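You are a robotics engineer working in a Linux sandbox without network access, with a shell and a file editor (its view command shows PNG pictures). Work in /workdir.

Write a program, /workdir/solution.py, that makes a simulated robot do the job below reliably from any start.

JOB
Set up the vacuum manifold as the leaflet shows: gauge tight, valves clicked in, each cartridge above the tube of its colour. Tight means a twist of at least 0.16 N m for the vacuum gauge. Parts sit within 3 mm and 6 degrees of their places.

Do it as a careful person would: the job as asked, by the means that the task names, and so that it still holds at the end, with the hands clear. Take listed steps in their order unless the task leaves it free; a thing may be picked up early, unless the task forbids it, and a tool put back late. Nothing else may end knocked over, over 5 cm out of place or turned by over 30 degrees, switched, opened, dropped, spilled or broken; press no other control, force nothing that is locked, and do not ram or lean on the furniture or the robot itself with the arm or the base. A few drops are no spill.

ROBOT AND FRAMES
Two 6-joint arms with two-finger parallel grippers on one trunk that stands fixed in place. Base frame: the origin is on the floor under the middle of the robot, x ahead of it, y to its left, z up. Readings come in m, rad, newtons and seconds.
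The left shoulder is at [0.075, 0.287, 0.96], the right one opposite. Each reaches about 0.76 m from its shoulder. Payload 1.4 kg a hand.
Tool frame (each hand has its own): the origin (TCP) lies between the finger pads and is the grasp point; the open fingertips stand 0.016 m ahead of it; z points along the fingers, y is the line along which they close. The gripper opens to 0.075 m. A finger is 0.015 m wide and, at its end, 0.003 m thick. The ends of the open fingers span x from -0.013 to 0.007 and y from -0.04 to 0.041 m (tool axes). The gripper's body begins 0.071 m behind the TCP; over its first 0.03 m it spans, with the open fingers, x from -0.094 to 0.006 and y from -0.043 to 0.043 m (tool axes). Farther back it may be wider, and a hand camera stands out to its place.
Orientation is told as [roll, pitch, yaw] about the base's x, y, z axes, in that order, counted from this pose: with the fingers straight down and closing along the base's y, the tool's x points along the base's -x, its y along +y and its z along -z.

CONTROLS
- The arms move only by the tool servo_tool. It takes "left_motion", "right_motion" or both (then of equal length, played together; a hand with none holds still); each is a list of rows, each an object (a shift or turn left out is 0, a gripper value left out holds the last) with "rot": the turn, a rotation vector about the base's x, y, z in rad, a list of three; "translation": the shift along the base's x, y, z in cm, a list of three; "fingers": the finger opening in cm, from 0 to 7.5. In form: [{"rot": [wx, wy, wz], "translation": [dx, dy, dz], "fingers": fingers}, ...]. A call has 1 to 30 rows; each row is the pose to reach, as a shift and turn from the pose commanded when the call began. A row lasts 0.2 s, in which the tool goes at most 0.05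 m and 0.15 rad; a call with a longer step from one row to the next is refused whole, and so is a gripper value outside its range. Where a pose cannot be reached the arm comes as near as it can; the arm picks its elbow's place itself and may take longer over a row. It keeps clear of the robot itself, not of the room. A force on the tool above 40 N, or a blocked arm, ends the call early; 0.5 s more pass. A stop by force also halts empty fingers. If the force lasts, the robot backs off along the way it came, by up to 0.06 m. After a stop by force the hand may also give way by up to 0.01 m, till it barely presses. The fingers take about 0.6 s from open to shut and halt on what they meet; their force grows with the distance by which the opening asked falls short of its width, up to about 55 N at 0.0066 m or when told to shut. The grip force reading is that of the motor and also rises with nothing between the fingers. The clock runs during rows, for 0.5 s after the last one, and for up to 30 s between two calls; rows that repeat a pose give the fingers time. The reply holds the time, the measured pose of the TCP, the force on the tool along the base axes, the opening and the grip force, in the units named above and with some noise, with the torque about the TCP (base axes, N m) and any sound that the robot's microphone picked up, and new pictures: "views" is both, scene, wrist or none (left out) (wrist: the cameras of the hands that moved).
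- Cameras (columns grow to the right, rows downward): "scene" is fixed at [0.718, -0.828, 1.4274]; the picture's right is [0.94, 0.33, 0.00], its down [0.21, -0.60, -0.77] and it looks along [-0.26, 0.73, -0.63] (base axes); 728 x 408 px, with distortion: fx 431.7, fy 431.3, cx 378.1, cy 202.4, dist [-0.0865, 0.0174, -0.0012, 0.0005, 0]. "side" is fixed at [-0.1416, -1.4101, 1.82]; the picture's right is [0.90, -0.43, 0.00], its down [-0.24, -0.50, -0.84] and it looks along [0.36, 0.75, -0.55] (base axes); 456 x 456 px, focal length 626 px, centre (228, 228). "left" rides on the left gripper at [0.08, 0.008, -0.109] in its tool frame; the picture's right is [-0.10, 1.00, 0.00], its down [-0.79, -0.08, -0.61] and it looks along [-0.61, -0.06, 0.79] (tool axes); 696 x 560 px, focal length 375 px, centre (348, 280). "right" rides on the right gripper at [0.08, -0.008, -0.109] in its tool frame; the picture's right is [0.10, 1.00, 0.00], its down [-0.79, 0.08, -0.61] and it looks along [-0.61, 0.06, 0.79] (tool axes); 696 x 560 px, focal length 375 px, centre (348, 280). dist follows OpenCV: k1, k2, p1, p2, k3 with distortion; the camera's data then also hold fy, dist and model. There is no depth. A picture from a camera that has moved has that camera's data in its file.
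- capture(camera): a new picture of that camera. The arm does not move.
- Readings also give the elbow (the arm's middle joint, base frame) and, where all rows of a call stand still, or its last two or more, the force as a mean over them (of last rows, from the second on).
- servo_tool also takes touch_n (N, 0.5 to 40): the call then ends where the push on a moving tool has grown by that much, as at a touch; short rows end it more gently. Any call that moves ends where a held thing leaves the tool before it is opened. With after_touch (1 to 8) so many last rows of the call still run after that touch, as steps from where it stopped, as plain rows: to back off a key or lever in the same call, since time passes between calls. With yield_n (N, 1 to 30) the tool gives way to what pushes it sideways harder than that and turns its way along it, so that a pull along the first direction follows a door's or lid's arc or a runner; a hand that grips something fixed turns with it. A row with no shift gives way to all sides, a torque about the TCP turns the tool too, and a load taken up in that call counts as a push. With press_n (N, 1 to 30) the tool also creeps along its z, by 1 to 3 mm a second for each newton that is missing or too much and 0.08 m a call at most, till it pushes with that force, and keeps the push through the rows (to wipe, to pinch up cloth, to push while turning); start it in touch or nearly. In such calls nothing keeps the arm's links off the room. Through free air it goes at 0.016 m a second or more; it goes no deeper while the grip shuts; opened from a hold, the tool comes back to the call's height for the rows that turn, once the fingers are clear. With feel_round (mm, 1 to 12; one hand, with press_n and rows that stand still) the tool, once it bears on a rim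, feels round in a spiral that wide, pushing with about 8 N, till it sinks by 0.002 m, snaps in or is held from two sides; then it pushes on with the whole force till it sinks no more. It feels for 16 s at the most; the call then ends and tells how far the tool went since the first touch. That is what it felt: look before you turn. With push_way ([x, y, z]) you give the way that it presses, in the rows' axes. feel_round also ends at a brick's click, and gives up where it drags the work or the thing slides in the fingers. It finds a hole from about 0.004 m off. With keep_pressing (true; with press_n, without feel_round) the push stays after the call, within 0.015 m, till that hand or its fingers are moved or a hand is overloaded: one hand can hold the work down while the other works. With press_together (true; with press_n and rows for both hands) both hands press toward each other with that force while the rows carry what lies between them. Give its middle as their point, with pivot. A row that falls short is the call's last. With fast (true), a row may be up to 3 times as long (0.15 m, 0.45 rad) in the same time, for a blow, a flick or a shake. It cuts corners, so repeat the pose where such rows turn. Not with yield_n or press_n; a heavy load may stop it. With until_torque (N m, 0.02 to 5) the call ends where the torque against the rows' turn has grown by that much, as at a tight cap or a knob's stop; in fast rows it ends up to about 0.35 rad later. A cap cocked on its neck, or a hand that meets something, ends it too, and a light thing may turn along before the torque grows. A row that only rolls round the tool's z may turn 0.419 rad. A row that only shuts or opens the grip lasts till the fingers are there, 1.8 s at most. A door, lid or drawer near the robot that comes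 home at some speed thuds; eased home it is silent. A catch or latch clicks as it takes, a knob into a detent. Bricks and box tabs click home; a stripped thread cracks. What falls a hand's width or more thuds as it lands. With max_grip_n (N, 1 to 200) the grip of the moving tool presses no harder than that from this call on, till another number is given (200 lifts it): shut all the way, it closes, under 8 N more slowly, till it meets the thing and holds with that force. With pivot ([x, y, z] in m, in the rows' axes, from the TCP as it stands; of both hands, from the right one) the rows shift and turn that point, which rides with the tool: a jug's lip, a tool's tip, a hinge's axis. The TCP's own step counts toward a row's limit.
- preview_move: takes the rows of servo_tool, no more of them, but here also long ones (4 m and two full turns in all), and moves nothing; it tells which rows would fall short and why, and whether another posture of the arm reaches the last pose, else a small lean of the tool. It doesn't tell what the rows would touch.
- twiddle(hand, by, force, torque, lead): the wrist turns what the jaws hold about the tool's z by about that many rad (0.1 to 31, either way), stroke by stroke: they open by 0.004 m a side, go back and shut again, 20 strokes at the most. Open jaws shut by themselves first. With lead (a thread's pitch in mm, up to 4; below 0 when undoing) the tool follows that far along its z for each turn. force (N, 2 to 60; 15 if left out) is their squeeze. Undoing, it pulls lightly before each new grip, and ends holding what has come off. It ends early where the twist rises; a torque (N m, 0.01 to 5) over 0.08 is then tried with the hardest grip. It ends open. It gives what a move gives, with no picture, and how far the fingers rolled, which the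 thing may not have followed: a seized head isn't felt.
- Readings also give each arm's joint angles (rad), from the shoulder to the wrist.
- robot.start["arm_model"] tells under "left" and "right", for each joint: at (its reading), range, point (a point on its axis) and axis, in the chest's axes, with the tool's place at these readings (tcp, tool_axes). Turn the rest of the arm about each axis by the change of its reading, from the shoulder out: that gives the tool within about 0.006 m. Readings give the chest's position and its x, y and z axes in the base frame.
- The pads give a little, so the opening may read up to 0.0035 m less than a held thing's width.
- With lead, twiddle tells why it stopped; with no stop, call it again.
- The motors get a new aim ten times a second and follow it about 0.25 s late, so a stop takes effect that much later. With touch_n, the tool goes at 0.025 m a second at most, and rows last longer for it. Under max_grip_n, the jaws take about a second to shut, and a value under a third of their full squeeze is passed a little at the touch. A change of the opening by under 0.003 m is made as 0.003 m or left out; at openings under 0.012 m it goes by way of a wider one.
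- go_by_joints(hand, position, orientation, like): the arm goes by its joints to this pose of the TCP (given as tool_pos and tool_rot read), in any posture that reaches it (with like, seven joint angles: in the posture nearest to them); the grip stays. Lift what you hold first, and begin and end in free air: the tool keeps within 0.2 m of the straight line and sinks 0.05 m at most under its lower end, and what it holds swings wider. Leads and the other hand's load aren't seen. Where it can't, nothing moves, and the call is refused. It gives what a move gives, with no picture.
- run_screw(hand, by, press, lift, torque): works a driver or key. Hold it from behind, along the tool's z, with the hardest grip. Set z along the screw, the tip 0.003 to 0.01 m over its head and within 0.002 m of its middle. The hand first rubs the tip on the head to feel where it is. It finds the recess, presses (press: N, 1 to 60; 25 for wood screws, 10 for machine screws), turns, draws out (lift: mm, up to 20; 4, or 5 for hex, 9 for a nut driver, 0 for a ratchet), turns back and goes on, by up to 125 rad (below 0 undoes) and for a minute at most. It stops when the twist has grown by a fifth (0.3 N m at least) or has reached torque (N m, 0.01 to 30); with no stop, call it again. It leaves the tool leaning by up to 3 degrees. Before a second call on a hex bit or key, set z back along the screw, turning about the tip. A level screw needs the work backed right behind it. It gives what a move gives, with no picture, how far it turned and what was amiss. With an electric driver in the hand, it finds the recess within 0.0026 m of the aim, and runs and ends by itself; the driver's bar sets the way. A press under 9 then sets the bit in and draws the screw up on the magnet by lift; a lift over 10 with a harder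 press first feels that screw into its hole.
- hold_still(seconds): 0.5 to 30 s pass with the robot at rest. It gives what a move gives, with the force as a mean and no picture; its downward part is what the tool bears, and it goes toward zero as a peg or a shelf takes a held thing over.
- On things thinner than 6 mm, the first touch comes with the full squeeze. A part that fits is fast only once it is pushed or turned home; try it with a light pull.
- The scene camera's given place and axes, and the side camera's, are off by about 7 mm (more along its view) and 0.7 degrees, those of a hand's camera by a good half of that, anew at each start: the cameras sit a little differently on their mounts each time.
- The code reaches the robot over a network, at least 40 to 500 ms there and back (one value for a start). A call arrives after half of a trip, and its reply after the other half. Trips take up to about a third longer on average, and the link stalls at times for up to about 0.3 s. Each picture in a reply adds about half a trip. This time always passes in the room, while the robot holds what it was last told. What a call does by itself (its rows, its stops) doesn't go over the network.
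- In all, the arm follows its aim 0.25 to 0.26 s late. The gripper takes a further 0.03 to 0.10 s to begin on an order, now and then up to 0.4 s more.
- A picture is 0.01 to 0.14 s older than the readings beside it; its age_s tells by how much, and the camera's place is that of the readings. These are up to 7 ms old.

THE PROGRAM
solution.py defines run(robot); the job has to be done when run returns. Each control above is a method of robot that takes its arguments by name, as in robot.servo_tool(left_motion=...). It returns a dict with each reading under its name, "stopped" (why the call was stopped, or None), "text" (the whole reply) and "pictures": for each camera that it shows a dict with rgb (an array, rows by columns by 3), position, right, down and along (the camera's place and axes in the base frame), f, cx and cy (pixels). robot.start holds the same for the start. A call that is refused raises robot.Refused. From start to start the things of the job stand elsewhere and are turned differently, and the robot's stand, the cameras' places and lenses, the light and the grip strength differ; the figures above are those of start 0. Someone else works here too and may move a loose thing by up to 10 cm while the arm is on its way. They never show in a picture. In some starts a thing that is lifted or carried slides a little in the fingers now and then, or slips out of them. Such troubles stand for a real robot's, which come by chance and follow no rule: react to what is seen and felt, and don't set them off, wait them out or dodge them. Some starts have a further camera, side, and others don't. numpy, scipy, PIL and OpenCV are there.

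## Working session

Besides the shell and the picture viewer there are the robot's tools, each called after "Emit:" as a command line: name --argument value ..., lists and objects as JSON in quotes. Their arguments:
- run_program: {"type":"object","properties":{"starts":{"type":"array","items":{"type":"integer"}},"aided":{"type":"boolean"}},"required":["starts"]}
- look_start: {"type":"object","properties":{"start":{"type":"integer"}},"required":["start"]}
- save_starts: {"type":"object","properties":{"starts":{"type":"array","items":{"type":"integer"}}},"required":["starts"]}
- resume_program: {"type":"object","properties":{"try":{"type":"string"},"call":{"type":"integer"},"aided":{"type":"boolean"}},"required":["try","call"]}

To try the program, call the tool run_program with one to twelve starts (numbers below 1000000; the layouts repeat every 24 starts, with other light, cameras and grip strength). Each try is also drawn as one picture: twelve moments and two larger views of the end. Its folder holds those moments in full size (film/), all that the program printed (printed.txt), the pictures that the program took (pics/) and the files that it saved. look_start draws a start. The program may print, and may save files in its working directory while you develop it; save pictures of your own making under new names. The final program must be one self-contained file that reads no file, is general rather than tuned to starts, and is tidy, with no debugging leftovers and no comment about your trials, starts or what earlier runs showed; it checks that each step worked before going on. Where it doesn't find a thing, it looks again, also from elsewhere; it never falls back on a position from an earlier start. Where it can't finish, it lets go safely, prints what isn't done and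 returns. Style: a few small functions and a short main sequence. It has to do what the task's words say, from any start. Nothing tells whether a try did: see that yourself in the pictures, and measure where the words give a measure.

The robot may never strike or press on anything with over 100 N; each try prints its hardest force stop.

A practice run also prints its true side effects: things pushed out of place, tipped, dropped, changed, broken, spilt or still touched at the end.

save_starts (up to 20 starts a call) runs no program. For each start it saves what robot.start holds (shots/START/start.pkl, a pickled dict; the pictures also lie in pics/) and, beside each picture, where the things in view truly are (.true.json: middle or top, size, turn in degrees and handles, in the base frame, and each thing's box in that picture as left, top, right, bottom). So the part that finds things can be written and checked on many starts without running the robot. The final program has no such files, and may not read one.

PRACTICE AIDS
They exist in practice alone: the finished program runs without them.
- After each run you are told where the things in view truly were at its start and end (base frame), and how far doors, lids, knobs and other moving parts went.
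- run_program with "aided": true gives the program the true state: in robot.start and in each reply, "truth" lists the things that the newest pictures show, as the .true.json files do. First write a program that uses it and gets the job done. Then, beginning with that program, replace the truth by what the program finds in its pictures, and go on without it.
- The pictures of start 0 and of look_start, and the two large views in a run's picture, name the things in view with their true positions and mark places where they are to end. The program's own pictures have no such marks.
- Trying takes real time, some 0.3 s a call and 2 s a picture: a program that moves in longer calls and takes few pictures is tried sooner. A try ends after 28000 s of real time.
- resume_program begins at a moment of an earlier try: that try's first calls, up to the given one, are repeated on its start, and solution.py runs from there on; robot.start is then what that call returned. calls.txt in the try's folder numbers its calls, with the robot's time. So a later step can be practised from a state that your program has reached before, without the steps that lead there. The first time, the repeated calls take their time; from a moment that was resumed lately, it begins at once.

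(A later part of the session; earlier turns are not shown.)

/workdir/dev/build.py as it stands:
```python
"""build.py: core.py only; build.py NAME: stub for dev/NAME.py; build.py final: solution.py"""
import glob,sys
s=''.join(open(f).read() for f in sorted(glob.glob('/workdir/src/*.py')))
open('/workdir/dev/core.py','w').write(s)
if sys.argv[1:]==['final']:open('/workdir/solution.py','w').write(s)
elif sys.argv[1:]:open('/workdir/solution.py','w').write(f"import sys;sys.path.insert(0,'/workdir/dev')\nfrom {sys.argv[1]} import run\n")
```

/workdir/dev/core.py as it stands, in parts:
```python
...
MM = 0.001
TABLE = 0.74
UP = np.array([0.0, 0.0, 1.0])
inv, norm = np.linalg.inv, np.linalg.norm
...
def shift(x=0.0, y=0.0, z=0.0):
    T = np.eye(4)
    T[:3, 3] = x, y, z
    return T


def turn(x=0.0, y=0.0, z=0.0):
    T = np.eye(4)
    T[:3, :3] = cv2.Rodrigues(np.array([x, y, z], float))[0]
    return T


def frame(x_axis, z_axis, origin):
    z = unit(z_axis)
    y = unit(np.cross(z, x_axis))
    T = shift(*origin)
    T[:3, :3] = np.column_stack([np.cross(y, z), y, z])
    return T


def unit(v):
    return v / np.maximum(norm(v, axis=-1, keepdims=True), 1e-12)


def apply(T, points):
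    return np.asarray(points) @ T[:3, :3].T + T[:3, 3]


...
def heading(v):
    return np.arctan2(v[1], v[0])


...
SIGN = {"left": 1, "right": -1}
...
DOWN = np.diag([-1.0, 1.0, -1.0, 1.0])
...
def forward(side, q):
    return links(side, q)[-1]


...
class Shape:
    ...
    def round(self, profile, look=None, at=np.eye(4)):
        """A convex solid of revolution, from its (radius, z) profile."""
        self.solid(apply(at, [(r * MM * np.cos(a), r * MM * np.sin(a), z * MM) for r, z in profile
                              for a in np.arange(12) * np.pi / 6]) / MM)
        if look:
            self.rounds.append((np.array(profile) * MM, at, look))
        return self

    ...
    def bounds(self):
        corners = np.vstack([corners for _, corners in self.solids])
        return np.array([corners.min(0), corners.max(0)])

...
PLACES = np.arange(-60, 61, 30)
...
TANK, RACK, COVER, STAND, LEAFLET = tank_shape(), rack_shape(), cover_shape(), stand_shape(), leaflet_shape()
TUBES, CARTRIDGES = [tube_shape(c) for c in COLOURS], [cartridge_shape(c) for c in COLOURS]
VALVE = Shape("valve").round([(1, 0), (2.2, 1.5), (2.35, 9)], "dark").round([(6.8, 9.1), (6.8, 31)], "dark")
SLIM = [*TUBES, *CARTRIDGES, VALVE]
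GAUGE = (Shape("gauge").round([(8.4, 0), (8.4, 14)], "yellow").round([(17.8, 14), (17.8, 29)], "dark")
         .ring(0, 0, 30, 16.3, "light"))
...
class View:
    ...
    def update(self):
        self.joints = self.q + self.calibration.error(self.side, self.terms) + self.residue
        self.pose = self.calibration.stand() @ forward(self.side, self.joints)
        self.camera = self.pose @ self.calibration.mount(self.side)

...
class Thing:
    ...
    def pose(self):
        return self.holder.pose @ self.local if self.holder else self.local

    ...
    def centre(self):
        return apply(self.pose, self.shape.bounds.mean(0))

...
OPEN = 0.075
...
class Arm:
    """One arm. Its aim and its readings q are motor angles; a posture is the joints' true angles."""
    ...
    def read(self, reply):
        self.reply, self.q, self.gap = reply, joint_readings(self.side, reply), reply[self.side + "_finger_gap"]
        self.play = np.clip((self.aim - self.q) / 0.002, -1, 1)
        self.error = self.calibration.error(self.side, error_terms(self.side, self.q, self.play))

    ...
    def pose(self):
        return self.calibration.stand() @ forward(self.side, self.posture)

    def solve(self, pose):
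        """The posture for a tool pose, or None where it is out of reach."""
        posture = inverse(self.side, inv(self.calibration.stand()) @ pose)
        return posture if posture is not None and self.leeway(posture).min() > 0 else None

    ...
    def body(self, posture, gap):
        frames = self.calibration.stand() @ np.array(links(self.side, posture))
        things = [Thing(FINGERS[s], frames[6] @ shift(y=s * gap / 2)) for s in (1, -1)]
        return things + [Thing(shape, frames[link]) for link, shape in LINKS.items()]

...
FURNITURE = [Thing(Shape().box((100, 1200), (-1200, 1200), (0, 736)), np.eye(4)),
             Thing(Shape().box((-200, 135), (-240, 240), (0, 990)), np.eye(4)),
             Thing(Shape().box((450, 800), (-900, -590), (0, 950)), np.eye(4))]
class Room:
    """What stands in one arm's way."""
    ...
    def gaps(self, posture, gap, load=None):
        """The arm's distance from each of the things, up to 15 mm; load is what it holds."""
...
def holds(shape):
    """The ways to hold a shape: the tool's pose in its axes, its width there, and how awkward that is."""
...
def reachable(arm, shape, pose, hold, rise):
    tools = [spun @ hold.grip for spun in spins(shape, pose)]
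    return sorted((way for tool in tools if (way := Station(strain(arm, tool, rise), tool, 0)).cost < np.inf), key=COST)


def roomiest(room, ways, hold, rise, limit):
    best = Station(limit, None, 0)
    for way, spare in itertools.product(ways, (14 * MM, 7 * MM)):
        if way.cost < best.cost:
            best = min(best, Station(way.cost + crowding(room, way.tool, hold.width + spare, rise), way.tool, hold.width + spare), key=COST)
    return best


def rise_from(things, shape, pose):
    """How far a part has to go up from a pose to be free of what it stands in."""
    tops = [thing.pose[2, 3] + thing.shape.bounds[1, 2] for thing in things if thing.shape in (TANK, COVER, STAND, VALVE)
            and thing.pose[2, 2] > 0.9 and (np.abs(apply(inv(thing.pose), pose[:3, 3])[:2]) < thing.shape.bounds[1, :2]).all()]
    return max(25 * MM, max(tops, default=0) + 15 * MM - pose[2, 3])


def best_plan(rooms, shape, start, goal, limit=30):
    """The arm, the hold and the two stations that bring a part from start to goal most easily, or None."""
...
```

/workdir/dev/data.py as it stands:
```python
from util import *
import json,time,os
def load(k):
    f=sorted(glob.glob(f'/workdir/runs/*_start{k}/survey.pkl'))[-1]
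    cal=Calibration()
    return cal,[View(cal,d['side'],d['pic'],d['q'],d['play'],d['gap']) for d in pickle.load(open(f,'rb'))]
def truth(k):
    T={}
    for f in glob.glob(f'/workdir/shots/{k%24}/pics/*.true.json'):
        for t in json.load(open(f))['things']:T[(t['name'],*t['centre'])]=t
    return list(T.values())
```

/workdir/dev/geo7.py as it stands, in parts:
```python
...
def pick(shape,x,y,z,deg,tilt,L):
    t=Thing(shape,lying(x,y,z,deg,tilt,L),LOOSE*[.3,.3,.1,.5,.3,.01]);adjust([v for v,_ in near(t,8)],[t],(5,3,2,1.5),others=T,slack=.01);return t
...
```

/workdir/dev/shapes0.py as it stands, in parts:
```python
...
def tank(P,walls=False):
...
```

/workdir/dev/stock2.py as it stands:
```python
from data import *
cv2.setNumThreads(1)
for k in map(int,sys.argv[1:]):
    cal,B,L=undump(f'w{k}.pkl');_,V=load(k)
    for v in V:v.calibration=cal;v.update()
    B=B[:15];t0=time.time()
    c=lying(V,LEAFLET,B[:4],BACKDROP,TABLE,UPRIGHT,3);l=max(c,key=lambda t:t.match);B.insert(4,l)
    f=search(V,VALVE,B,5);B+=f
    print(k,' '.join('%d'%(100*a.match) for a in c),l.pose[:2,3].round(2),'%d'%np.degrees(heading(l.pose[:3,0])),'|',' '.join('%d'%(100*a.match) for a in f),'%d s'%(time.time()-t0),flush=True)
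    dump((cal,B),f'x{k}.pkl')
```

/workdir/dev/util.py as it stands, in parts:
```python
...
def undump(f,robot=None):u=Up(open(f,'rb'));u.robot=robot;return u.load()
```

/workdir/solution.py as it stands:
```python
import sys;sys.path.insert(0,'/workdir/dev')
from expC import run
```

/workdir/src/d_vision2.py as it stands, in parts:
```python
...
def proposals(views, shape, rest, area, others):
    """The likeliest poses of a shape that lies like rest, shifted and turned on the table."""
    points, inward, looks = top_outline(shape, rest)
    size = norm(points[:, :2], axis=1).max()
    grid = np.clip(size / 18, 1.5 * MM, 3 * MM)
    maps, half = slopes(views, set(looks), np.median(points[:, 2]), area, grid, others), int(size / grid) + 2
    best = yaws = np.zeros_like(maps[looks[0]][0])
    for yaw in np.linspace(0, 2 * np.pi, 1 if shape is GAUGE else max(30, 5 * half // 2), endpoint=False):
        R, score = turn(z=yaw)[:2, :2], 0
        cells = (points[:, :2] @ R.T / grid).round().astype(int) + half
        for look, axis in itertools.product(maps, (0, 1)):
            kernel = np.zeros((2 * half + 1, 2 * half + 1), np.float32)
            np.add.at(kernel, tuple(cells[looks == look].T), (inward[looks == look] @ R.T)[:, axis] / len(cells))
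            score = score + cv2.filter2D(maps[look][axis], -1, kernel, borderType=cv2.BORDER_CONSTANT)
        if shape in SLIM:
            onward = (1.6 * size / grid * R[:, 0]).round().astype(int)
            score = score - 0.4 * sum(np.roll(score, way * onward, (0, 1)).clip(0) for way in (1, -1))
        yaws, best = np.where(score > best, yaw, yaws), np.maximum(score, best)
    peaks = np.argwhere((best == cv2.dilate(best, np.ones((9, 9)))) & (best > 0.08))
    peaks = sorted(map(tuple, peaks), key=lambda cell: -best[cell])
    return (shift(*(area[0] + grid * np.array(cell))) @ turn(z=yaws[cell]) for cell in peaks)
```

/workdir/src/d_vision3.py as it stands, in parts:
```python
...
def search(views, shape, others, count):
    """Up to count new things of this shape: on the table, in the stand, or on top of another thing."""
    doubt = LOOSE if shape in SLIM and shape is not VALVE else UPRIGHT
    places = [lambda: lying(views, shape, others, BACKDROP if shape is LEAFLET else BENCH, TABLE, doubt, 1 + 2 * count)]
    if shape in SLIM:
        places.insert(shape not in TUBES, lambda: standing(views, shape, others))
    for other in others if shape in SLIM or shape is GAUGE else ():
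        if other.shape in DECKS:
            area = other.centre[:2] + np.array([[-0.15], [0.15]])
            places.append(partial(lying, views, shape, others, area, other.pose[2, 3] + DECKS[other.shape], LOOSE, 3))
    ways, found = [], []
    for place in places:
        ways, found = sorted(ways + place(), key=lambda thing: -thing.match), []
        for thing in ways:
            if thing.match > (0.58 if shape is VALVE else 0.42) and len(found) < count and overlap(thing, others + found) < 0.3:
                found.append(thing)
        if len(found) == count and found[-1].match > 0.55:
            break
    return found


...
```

View /workdir/v/a.png

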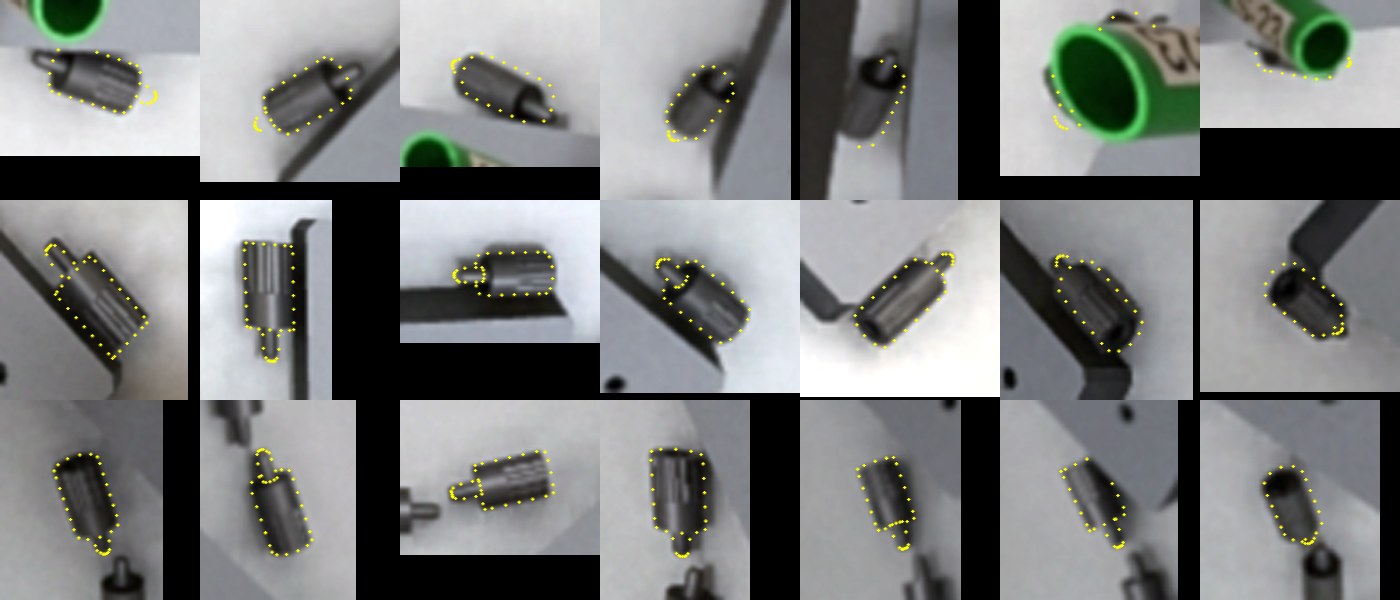

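```bash
cd /workdir; python3 - <<'E'
p='/workdir/src/d_vision2.py';s=open(p).read()
s=s.replace("score = score - 0.4 * sum(np.roll(score, way * onward, (0, 1)).clip(0) for way in (1, -1))","score = score - np.minimum(*(np.roll(cv2.dilate(score, None), way * onward, (0, 1)) for way in (1, -1))).clip(0)")
open(p,'w').write(s)
p='/workdir/src/d_vision3.py';s=open(p).read()
s=s.replace("1 + 2 * count)","3 + 2 * count)")
open(p,'w').write(s)
E
python3 dev/build.py; cd dev; export OMP_NUM_THREADS=1; (python3 stock2.py 0 1 2 9 > /tmp/o1 2>&1 &) ; python3 stock2.py 14 18 17 22 >/tmp/o2 2>&1 ; sleep 3; cat /tmp/o1 /tmp/o2
cat > plans.py <<'E'
from data import *
class Fake:
    def __init__(s):
        s.start={}
        for side in SIGN:
            q=np.array([-.6,.1,1.8,1.4,1.5,0]);s.start.update({side+'_joint angles':np.insert(q,2,0),side+'_tool_pos':forward(side,q)[:3,3],side+'_finger_gap':.075})
for k in map(int,sys.argv[1:]):
    cal,B=undump(f'x{k}.pkl');arms=[Arm(Fake(),s,cal) for s in SIGN];tank=B[2].pose;t0=time.time()
    get=lambda s:[t for t in B if t.shape is s]
    cov=tank@shift(z=.083)
    jobs=[(get(RACK)[0],tank@shift(z=.011))]+[(get(s)[0],tank@shift(x*MM,0,.016)) for s,x in zip(TUBES,PLACES)]+[(get(COVER)[0],cov),(get(GAUGE)[0],cov@shift(.11,0,.042))]
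    jobs+=[(t,cov@shift(x*MM,0,.042)) for t,x in zip(get(VALVE),PLACES)]+[(get(s)[0],cov@shift(x*MM,0,.063)) for s,x in zip(CARTRIDGES,PLACES)]
    out=[]
    for t,goal in jobs:
        rooms=[Room(a,FURNITURE+B,o.body(o.posture,OPEN)) for a,o in zip(arms,arms[::-1])]
        p=best_plan(rooms,t.shape,t.pose,goal)
        if p:out.append('%s%d'%(p.arm.side[0],p.cost))
        else:
            ok=lambda pose:any(roomiest(r,reachable(r.arm,t.shape,pose,h,ri),h,ri,60).opening for ri in[rise_from([b for b in B if b is not t],t.shape,pose)] for r in rooms for h in holds(t.shape))
            a,b=ok(t.pose),ok(goal);out.append('--' if a and b else 'PUT' if a else 'PICK(%.2f,%.2f,%d)'%(*t.centre[:2],np.degrees(heading(-t.pose[:3,2]))))
        t.local=goal
    print(k,out[0],'|',*out[1:6],'|',*out[6:8],'|',*out[8:-5],'|',*out[-5:],'%ds'%(time.time()-t0),flush=True)
E
(python3 plans.py $(seq 0 11) > /tmp/o1 2>&1 &) ; (python3 plans.py $(seq 12 23) >/tmp/o2 2>&1 &) ; sleep 240; cat /tmp/o1 /tmp/o2
```

```text
0 94 26 63 69 63 69 [ 0.65 -0.  ] 0 | 88 81 75 75 8 s
1 91 13 55 68 63 66 [0.67 0.05] -11 | 80 79 77 73 70 4 s
2 96 81 36 0 28 0 [0.63 0.03] -1 | 84 83 76 75 72 4 s
9 95 71 71 65 71 62 [ 0.66 -0.04] 11 | 86 83 82 68 64 4 s
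14 99 0 43 37 66 0 [ 0.71 -0.03] -9 | 94 89 88 88 73 5 s
18 94 79 9 3 14 2 [ 0.65 -0.02] -4 | 91 89 83 76 73 4 s
17 99 35 68 40 47 0 [0.69 0.12] -6 | 81 79 75 73 66 4 s
22 93 0 83 0 64 0 [0.75 0.02] 7 | 92 91 86 78 76 5 s
0 r2 | r0 r0 r0 r0 r0 | -- l0 | -- -- -- PICK(0.52,-0.18,-1) | r1 -- r1 -- r1 2s
1 r2 | r0 r0 r0 r0 r0 | l4 r0 | r5 -- -- -- -- | r1 r1 r4 r6 r2 3s
2 l2 | r1 l0 r0 r0 r0 | l7 l0 | r2 PICK(0.52,-0.05,41) -- -- PICK(0.49,-0.23,-81) | PICK(0.58,0.02,145) -- l1 r1 r6 3s
3 l2 | r1 r0 r0 r0 r0 | -- PICK(0.60,0.17,26) | r2 r22 PICK(0.61,0.00,4) PICK(0.62,-0.06,58) PICK(0.65,-0.35,4) | -- r9 r4 r9 r1 2s
4 l2 | -- l0 r1 r0 r0 | l3 l0 | -- -- r2 -- l2 | PICK(0.56,0.15,-119) l3 -- -- r1 3s
5 l2 | r1 r0 r0 r0 r0 | l8 l0 | r1 PICK(0.69,-0.12,68) r1 -- -- | l1 r2 -- PICK(0.64,0.09,-79) r2 2s
6 l2 | -- l0 -- l0 l0 | l21 l0 | r2 PICK(0.60,-0.09,-68) PICK(0.59,-0.27,-103) -- PICK(0.66,-0.09,-6) | PICK(0.63,-0.04,-83) r1 l1 l1 r2 3s
7 l2 | -- l1 -- r3 r1 | -- l0 | r2 l2 r1 r2 r2 | r1 r5 -- r1 -- 3s
8 l2 | r1 l0 r0 r0 r0 | l3 l1 | PICK(0.62,-0.11,60) r2 -- r3 -- | PICK(0.59,0.09,-141) -- r3 -- PICK(0.58,-0.04,-84) 3s
9 l2 | r0 r0 r0 r0 r0 | l12 l0 | r5 PICK(0.34,-0.36,73) r2 r6 r4 | l6 r1 -- r1 r5 3s
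10 l2 | -- l0 r1 r0 r0 | -- l0 | PICK(0.64,0.07,-26) -- r3 r1 r2 | -- r1 r2 l1 r1 3s
11 r2 | r0 r0 r0 r0 r0 | -- r0 | PICK(0.58,-0.44,-53) -- r1 r4 -- | r1 -- PICK(0.60,-0.04,92) r2 PICK(0.62,-0.09,47) 2s
12 r2 | r0 r0 r0 r0 r0 | -- l0 | r2 -- r1 r2 PICK(0.46,-0.17,149) | PICK(0.57,-0.22,-92) r5 -- r1 PICK(0.59,-0.03,71) 3s
13 l2 | r1 l0 r0 r0 r0 | l3 l0 | -- r1 r2 r2 PICK(0.36,-0.12,101) | PICK(0.62,0.08,-104) r0 PICK(0.60,-0.01,132) r1 r4 3s
14 r2 | r0 r0 r0 r0 r0 | -- l0 | r3 -- r3 -- PICK(0.40,-0.28,-91) | r7 -- PICK(0.60,-0.11,144) r1 -- 2s
15 l2 | r1 l0 r0 r0 r0 | l2 l0 | r1 r2 -- -- -- | PICK(0.52,0.05,-73) PICK(0.48,-0.32,179) PICK(0.59,-0.00,31) r1 -- 3s
16 r2 | r0 r0 r0 r0 r0 | l14 r0 | r4 r3 r2 r4 PICK(0.37,-0.17,0) | r1 r3 -- r1 r1 3s
17 r2 | r0 r0 r0 r0 r0 | l3 PICK(0.58,0.10,40) | r9 PICK(0.64,-0.34,29) PICK(0.57,-0.27,-103) -- l2 | -- r2 r1 r1 l1 3s
18 l2 | r0 r0 r0 r0 r0 | l2 l0 | -- -- -- -- -- | PICK(0.57,-0.13,174) r1 r1 r3 r3 3s
19 l2 | -- l0 r1 r0 r0 | -- l0 | PICK(0.63,-0.08,-35) r2 r1 r5 -- | r2 r1 PICK(0.59,-0.01,16) -- r2 2s
20 l2 | r0 r0 r0 r0 r0 | PICK(0.70,0.30,103) l0 | r1 r12 r1 -- -- | r1 r1 PICK(0.62,-0.06,-87) r10 PICK(0.58,-0.14,58) 2s
21 l2 | -- l4 r1 r0 r0 | PICK(0.63,0.40,62) l0 | -- PICK(0.66,-0.10,-111) r1 r3 PICK(0.69,-0.06,90) | r1 PICK(0.66,-0.19,138) PICK(0.65,-0.03,156) -- r1 2s
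22 l2 | r1 r0 r0 r0 r0 | PICK(0.61,0.32,164) r0 | r1 r2 r1 PICK(0.64,0.01,137) r5 | -- r1 -- PICK(0.65,0.08,-103) r2 2s
23 l2 | r1 l0 r0 r0 r0 | l7 l0 | r1 l2 r2 r1 -- | r2 -- r1 PICK(0.59,0.11,130) PICK(0.60,-0.05,67) 3s
```

```bash
cd /workdir/dev; cat > t.py <<'E'
from data import *
sys.argv=sys.argv[:1]
from plans import Fake
for k in (21,22,20):
    cal,B=undump(f'x{k}.pkl');arms=[Arm(Fake(),s,cal) for s in SIGN];t=B[0];a=arms[0]
    room=Room(a,FURNITURE+B,arms[1].body(arms[1].posture,OPEN))
    print(k,t.pose[:2,3],np.degrees(heading(t.pose[:3,0])),a.error)
    n=0
    for h in holds(COVER):
        for w in reachable(a,COVER,t.pose,h,.025):
            g=room.gaps(a.solve(w.tool),.04);j=g.argmin();n+=1
            if n<6:print('  ',round(h.cost,1),round(w.cost,1),a.solve(w.tool).round(2),room.things[j].shape.name,j,g[j].round(4))
E
OMP_NUM_THREADS=1 python3 t.py
```

```text
21 [0.6312 0.3984] -150.7538887638986 [ 0.0055  0.0069  0.0044 -0.0352  0.0351 -0.0019]
   1.8 0.3 [-0.16  1.28  0.68  0.52  1.8   0.27] cover 3 -0.0005
   1.1 0.2 [-0.15  1.18  0.88  0.42  1.8   0.28] cover 3 -0.0005
   0.7 0.1 [-0.14  1.1   1.04  0.34  1.81  0.29] cover 3 -0.0005
   0.4 0.1 [-0.13  1.04  1.16  0.28  1.81  0.3 ] cover 3 -0.0005
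   0.3 0.3 [-0.15  1.23  0.72  0.71  1.75  0.32] cover 3 -0.0001
22 [0.6105 0.3198] -78.9329382854567 [-0.0112  0.0169 -0.0025  0.0085 -0.0048 -0.0478]
20 [0.7005 0.3029] -157.99444392100685 [ 0.0458  0.0101 -0.0023 -0.0219  0.0196  0.0049]
   0.3 72.7 [0.04 1.39 0.47 0.65 1.84 0.34] cover 3 -0.0005
   0.4 0.3 [0.06 1.24 0.75 0.51 1.85 0.35] cover 3 -0.0005
   0.7 0.2 [0.07 1.16 0.93 0.42 1.85 0.36] cover 3 -0.0005
   1.1 0.1 [0.08 1.09 1.06 0.36 1.86 0.37] cover 3 -0.0005
   1.0 5.4 [0.06 1.32 0.52 0.83 1.78 0.39] cover 3 -0.0001
```

```bash
cd /workdir; cat > src/g_grasp.py <<'E'


# ---------------------------------------------------------------- planning grips

BACK = 45 * MM
Hold = namedtuple("Hold", "cost grip point width")
Station = namedtuple("Station", "cost tool opening")
Plan = namedtuple("Plan", "cost arm hold pick put")
COST = itemgetter(0)
ASKEW = sorted(((yaw / 18) ** 2 + (roll / 12) ** 2, np.radians(yaw), np.radians(roll))
               for yaw in (0, -15, 15, -30, 30, -45, 45) for roll in (0, -8, 8, -16, 16, -24, 24, -32, 32))


def holds(shape):
    """The ways to hold a shape: how awkward, the tool's pose in its axes, the point and the width held."""
    def ways(points, turns, leans, width, depth, cost=0.0):
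        return [Hold(cost + (lean / 70) ** 2, shift(*point) @ way @ turn(y=np.radians(lean)) @ DOWN @ shift(MM, 0, -depth * MM),
                     point, width * MM) for point in np.array(points) * MM for way in turns for lean in leans]

    upright, level = range(-40, 41, 10), [np.eye(4)]
    along, across = [np.eye(4), turn(z=np.pi)], [turn(z=np.pi / 2), turn(z=-np.pi / 2)]
    if shape is RACK:
        return (ways([(x, 0, 49) for x in (-15, 15)], along, upright, 32, 7)
                + ways([(x, 0, 80) for x in (-94.5, 94.5)], across, upright, 8, 4, 4))
    if shape is COVER:
        return [hold for x in range(-60, 61, 20) for hold in ways([(x, 0, 43)], along, upright, 26, 9.5, (x / 30) ** 2)]
    if shape is GAUGE:
        return ways([(0, 0, 22)], level, range(-50, 51, 10), 35.6, 7)
    if shape in TUBES:
        return ways([(0, 0, 68)], level, range(-50, 51, 10), 16, 6) + ways([(0, 0, 60)], level, (-65, -90, 90), 16, 9, 2)
    leans = -55, -65, -75, -90, -105, -120, -130, 55, 70, 90, 110, 130
    if shape is VALVE:
        return ways([(0, 0, 21)], level, leans, 14, 9) + ways([(0, 0, 15.5)], [turn(x=np.pi / 2)], range(0, 360, 15), 31, 9)
    return [hold for z, cost in ((26, 0), (40, 0.5), (58, 1.5)) for hold in ways([(0, 0, z)], level, leans, 14, 9, cost)]


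def spins(shape, pose):
    """The turns about its own axis that make no difference to a shape in that pose."""
    if shape in (RACK, COVER):
        return [pose @ turn(z=spin) for spin in (0, np.pi)[:1 + (shape is RACK)]]
    if pose[2, 2] > 0.9:
        return [pose @ turn(z=spin) for spin in np.arange(24) * np.pi / 12]
    return [frame(way * UP, pose[:3, 2], pose[:3, 3]) for way in (1, -1)]


def pinches(shape, pose, hold, askew):
    """Tool poses for a hold, easiest first. A loose part may be taken askew: the closing fingers set it straight."""
    floor = pose[2, 3] + 35 * MM if shape is COVER else TABLE - 0.5 * MM
    tips = np.array([(x, y * (hold.width / 2 + 2.2 * MM), 16 * MM) for x in (-4 * MM, 6 * MM) for y in (1, -1)])
    starts = [(spun @ hold.grip, shift(*apply(spun, hold.point))) for spun in spins(shape, pose)]
    for cost, yaw, roll in askew:
        for tool, pivot in starts:
            tool = pivot @ turn(z=yaw) @ turn(*roll * unit(np.cross(tool[:3, 1], UP))) @ inv(pivot) @ tool
            short = max(floor - apply(tool, tips)[:, 2].min(), 0) / max(-tool[2, 2], 0.01)
            if tool[2, 2] < 0.3 and short < 5.2 * MM:
                yield Station(cost, tool @ shift(z=-short), hold.width / np.cos(yaw) + 20 * MM * abs(np.tan(yaw)))


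def strain(arm, tool, rise):
    """How near a grip at this tool pose, with the ways to and from it, takes the joints to their stops."""
    postures = []
    for pose in tool, shift(z=rise) @ tool, tool @ shift(z=-BACK):
        postures.append(arm.solve(pose))
        if postures[-1] is None:
            return np.inf
    leeway = np.min([arm.leeway(posture) for posture in postures], axis=0)
    return np.sum((0.15 / leeway) ** 2) + 0.1 * np.sum((postures[0][4:] - (np.pi / 2, 0)) ** 2)


def crowding(room, tool, opening, rise):
    """How near the arm comes to other things there; small lying parts may be nudged."""
    least = np.array([-3 * MM if thing.shape in SLIM and thing.pose[2, 2] < 0.9 else 0.3 * MM for thing in room.things])
    gaps = np.inf
    for pose in tool, tool @ shift(z=-BACK / 2), tool @ shift(z=-BACK), shift(z=rise / 2) @ tool, shift(z=rise) @ tool:
        posture = room.arm.solve(pose)
        if posture is None or ((gaps := np.minimum(gaps, room.gaps(posture, opening))) < least).any():
            return np.inf
    return 2 * np.sum(np.maximum(1 - gaps[1:] / (6 * MM), 0) ** 2)


def station(room, shape, pose, hold, limit, askew=ASKEW[:1]):
    """The easiest way, below a limit of cost, for an arm to have a part at that pose in that hold; or None."""
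    rise, best = rise_from(room.things, pose), None
    ways = itertools.takewhile(lambda way: way.cost < limit, pinches(shape, pose, hold, askew))
    for way in ways:
        cost = way.cost + strain(room.arm, way.tool, rise)
        for spare, aside in (14, 0), (7, 0), (12, 4), (12, -4):
            if cost + abs(aside) / 4 < limit:
                tool, opening = way.tool @ shift(y=aside * MM), way.opening + spare * MM
                total = cost + abs(aside) / 4 + crowding(room, tool, opening, rise)
                if total < limit:
                    limit, best = total - 0.2, Station(total, tool, opening)
    return best


def rise_from(things, pose):
    """How far a part has to go up from a pose to be free of what it stands in."""
    tops = [thing.pose[2, 3] + thing.shape.bounds[1, 2] for thing in things
            if thing.shape in (TANK, COVER, STAND, VALVE) and thing.pose[2, 3] < pose[2, 3] - 2 * MM
            and (np.abs(apply(inv(thing.pose), pose[:3, 3])[:2]) < thing.shape.bounds[1, :2]).all()]
    return max(25 * MM, max(tops, default=0) + 15 * MM - pose[2, 3])


def picks(rooms, thing, limit):
    """For each arm and hold that can take the thing up: a plan without its end; easiest first."""
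    loose = thing.shape is COVER or thing.pose[2, 2] < 0.9
    ways = [(room, hold, station(room, thing.shape, thing.pose, hold, limit - hold.cost, ASKEW if loose else ASKEW[:1]))
            for room in rooms for hold in holds(thing.shape)]
    return sorted((Plan(hold.cost + pick.cost, room, hold, pick, None) for room, hold, pick in ways if pick), key=COST)


def finish(plans, shape, goal, limit):
    """The easiest of these plans that also brings the part to the goal, or None."""
    best = None
    for plan in plans:
        if plan.cost < limit and (put := station(plan.arm, shape, goal, plan.hold, limit - plan.cost)):
            limit = plan.cost + put.cost
            best = plan._replace(cost=limit, put=put)
    return best
E
python3 - <<'E'
p='/workdir/src/g_grasp.py';s=open(p).read()
s=s.replace("range(0, 360, 15), 31, 9)","range(-130, -49, 20), 31, 9, 2)").replace("[turn(x=np.pi / 2)]","[turn(x=np.pi / 2), turn(x=-np.pi / 2)]")
open(p,'w').write(s)
p='/workdir/dev/plans.py';s=open(p).read()
a=s.index("        p=best_plan");b=s.index("        t.local=goal")
s=s[:a]+'''        P=picks(rooms,t,5);p=finish(P,t.shape,goal,8)
        if not p:P=picks(rooms,t,25);p=finish(P,t.shape,goal,25)
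        if p:out.append('%s%d'%(p.arm.arm.side[0],p.cost))
        else:out.append('-%d-'%P[0].cost if P else 'PICK(%.2f,%.2f,%d)'%(*t.centre[:2],np.degrees(heading(-t.pose[:3,2]))))
'''+s[b:]
open(p,'w').write(s)
E
python3 dev/build.py; cd dev; export OMP_NUM_THREADS=1;(python3 plans.py $(seq 0 11) > /tmp/o1 2>&1 &) ; (python3 plans.py $(seq 12 23) >/tmp/o2 2>&1 &) ; sleep 400; cat /tmp/o1 /tmp/o2
```

```text
0 r4 | r0 r1 r0 r0 r0 | -0- l0 | r5 r7 -3- PICK(0.52,-0.18,-1) | r2 r14 r1 -5- r1 30s
1 r4 | r0 r0 r0 r0 r0 | l2 r0 | r8 r4 r3 r6 r6 | r1 r1 r3 r2 r3 23s
2 l4 | r1 l0 r0 r0 r0 | l7 l0 | l2 r12 r5 r6 -4- | -11- r4 l1 r1 r2 35s
3 l4 | r1 r1 r0 r0 r0 | -1- PICK(0.60,0.17,26) | r2 r3 PICK(0.61,0.00,4) r4 r4 | r13 r5 r5 r5 r1 30s
4 l4 | -0- l0 r1 l0 r0 | l3 l0 | r9 r7 r1 r6 l3 | PICK(0.56,0.15,-119) l1 l6 r4 r1 38s
5 r4 | r1 r1 r0 r0 r0 | l6 l0 | r1 PICK(0.69,-0.12,68) r2 r5 -4- | l1 r3 -3- PICK(0.64,0.09,-79) r2 24s
6 l4 | -0- l0 -0- l0 l0 | l5 l0 | r2 PICK(0.60,-0.09,-68) r12 l3 -1- | r14 r1 l1 l1 r2 24s
7 l4 | -0- l1 -0- r3 r1 | l7 r0 | r2 l2 r1 r2 r2 | r1 r4 r5 r1 r5 28s
8 l4 | r1 l0 r1 r0 r0 | l2 l1 | r7 r2 l10 r3 r4 | PICK(0.59,0.09,-141) r6 r4 r3 PICK(0.58,-0.04,-84) 34s
9 l4 | r0 r0 r0 r0 r0 | l14 l0 | r7 r5 r2 r2 r2 | r4 r1 l8 r1 r2 27s
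10 l4 | -0- l0 r1 r0 r0 | l5 l0 | PICK(0.64,0.07,-26) r8 r3 r1 r2 | r5 r1 r3 l1 r1 14s
11 r4 | r0 r0 r0 r0 r0 | l3 r0 | r9 r2 r1 r4 r9 | r1 r10 PICK(0.60,-0.04,92) r2 PICK(0.62,-0.09,47) 24s
12 r4 | r0 r0 r0 r0 r0 | -1- l0 | r2 r4 r2 r2 PICK(0.46,-0.17,149) | -12- r3 -3- r1 PICK(0.59,-0.03,71) 49s
13 l4 | r1 l0 r0 r0 r0 | l3 l0 | r6 r1 r2 r2 -5- | l4 r1 r11 r1 r1 31s
14 r4 | r0 r0 r0 r0 r0 | l2 l0 | r2 r3 r3 r5 -5- | r2 r8 PICK(0.60,-0.11,144) r1 r16 32s
15 l4 | r1 l0 r0 r0 r0 | l1 l0 | r1 r2 r5 r4 r2 | PICK(0.52,0.05,-73) r4 r6 r1 r8 47s
16 r4 | r0 r0 r0 r0 r0 | l2 r0 | r2 r3 r2 r3 l3 | r1 r4 r4 r1 r1 16s
17 r4 | r0 r0 r0 r0 r0 | l4 PICK(0.58,0.10,40) | r3 r3 PICK(0.57,-0.27,-103) -3- l2 | r12 r2 r1 r2 r1 45s
18 l4 | r0 r0 r0 r0 r0 | l2 l0 | r5 r3 -2- l3 r2 | r15 r1 r1 r3 r1 17s
19 l4 | -0- l0 r1 r0 r0 | l4 l0 | -5- r2 r2 r4 r14 | r4 r1 PICK(0.59,-0.01,16) r4 r2 17s
20 l4 | r0 r0 r0 r0 r0 | -2- l0 | r1 r3 r1 r5 r9 | r2 r1 -8- r3 r6 15s
21 l4 | -0- l4 r1 r1 r0 | -1- l0 | r11 -7- r1 r4 PICK(0.69,-0.06,90) | r1 r10 PICK(0.65,-0.03,156) r13 r1 19s
22 l4 | r2 r1 r0 r0 r0 | l7 r0 | r2 r2 r2 PICK(0.64,0.01,137) r5 | r4 r1 -3- PICK(0.65,0.08,-103) r3 17s
23 l4 | r1 l0 r0 r0 r0 | l3 l0 | r2 r2 r2 r1 r8 | r2 -2- r1 -9- r8 20s
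```

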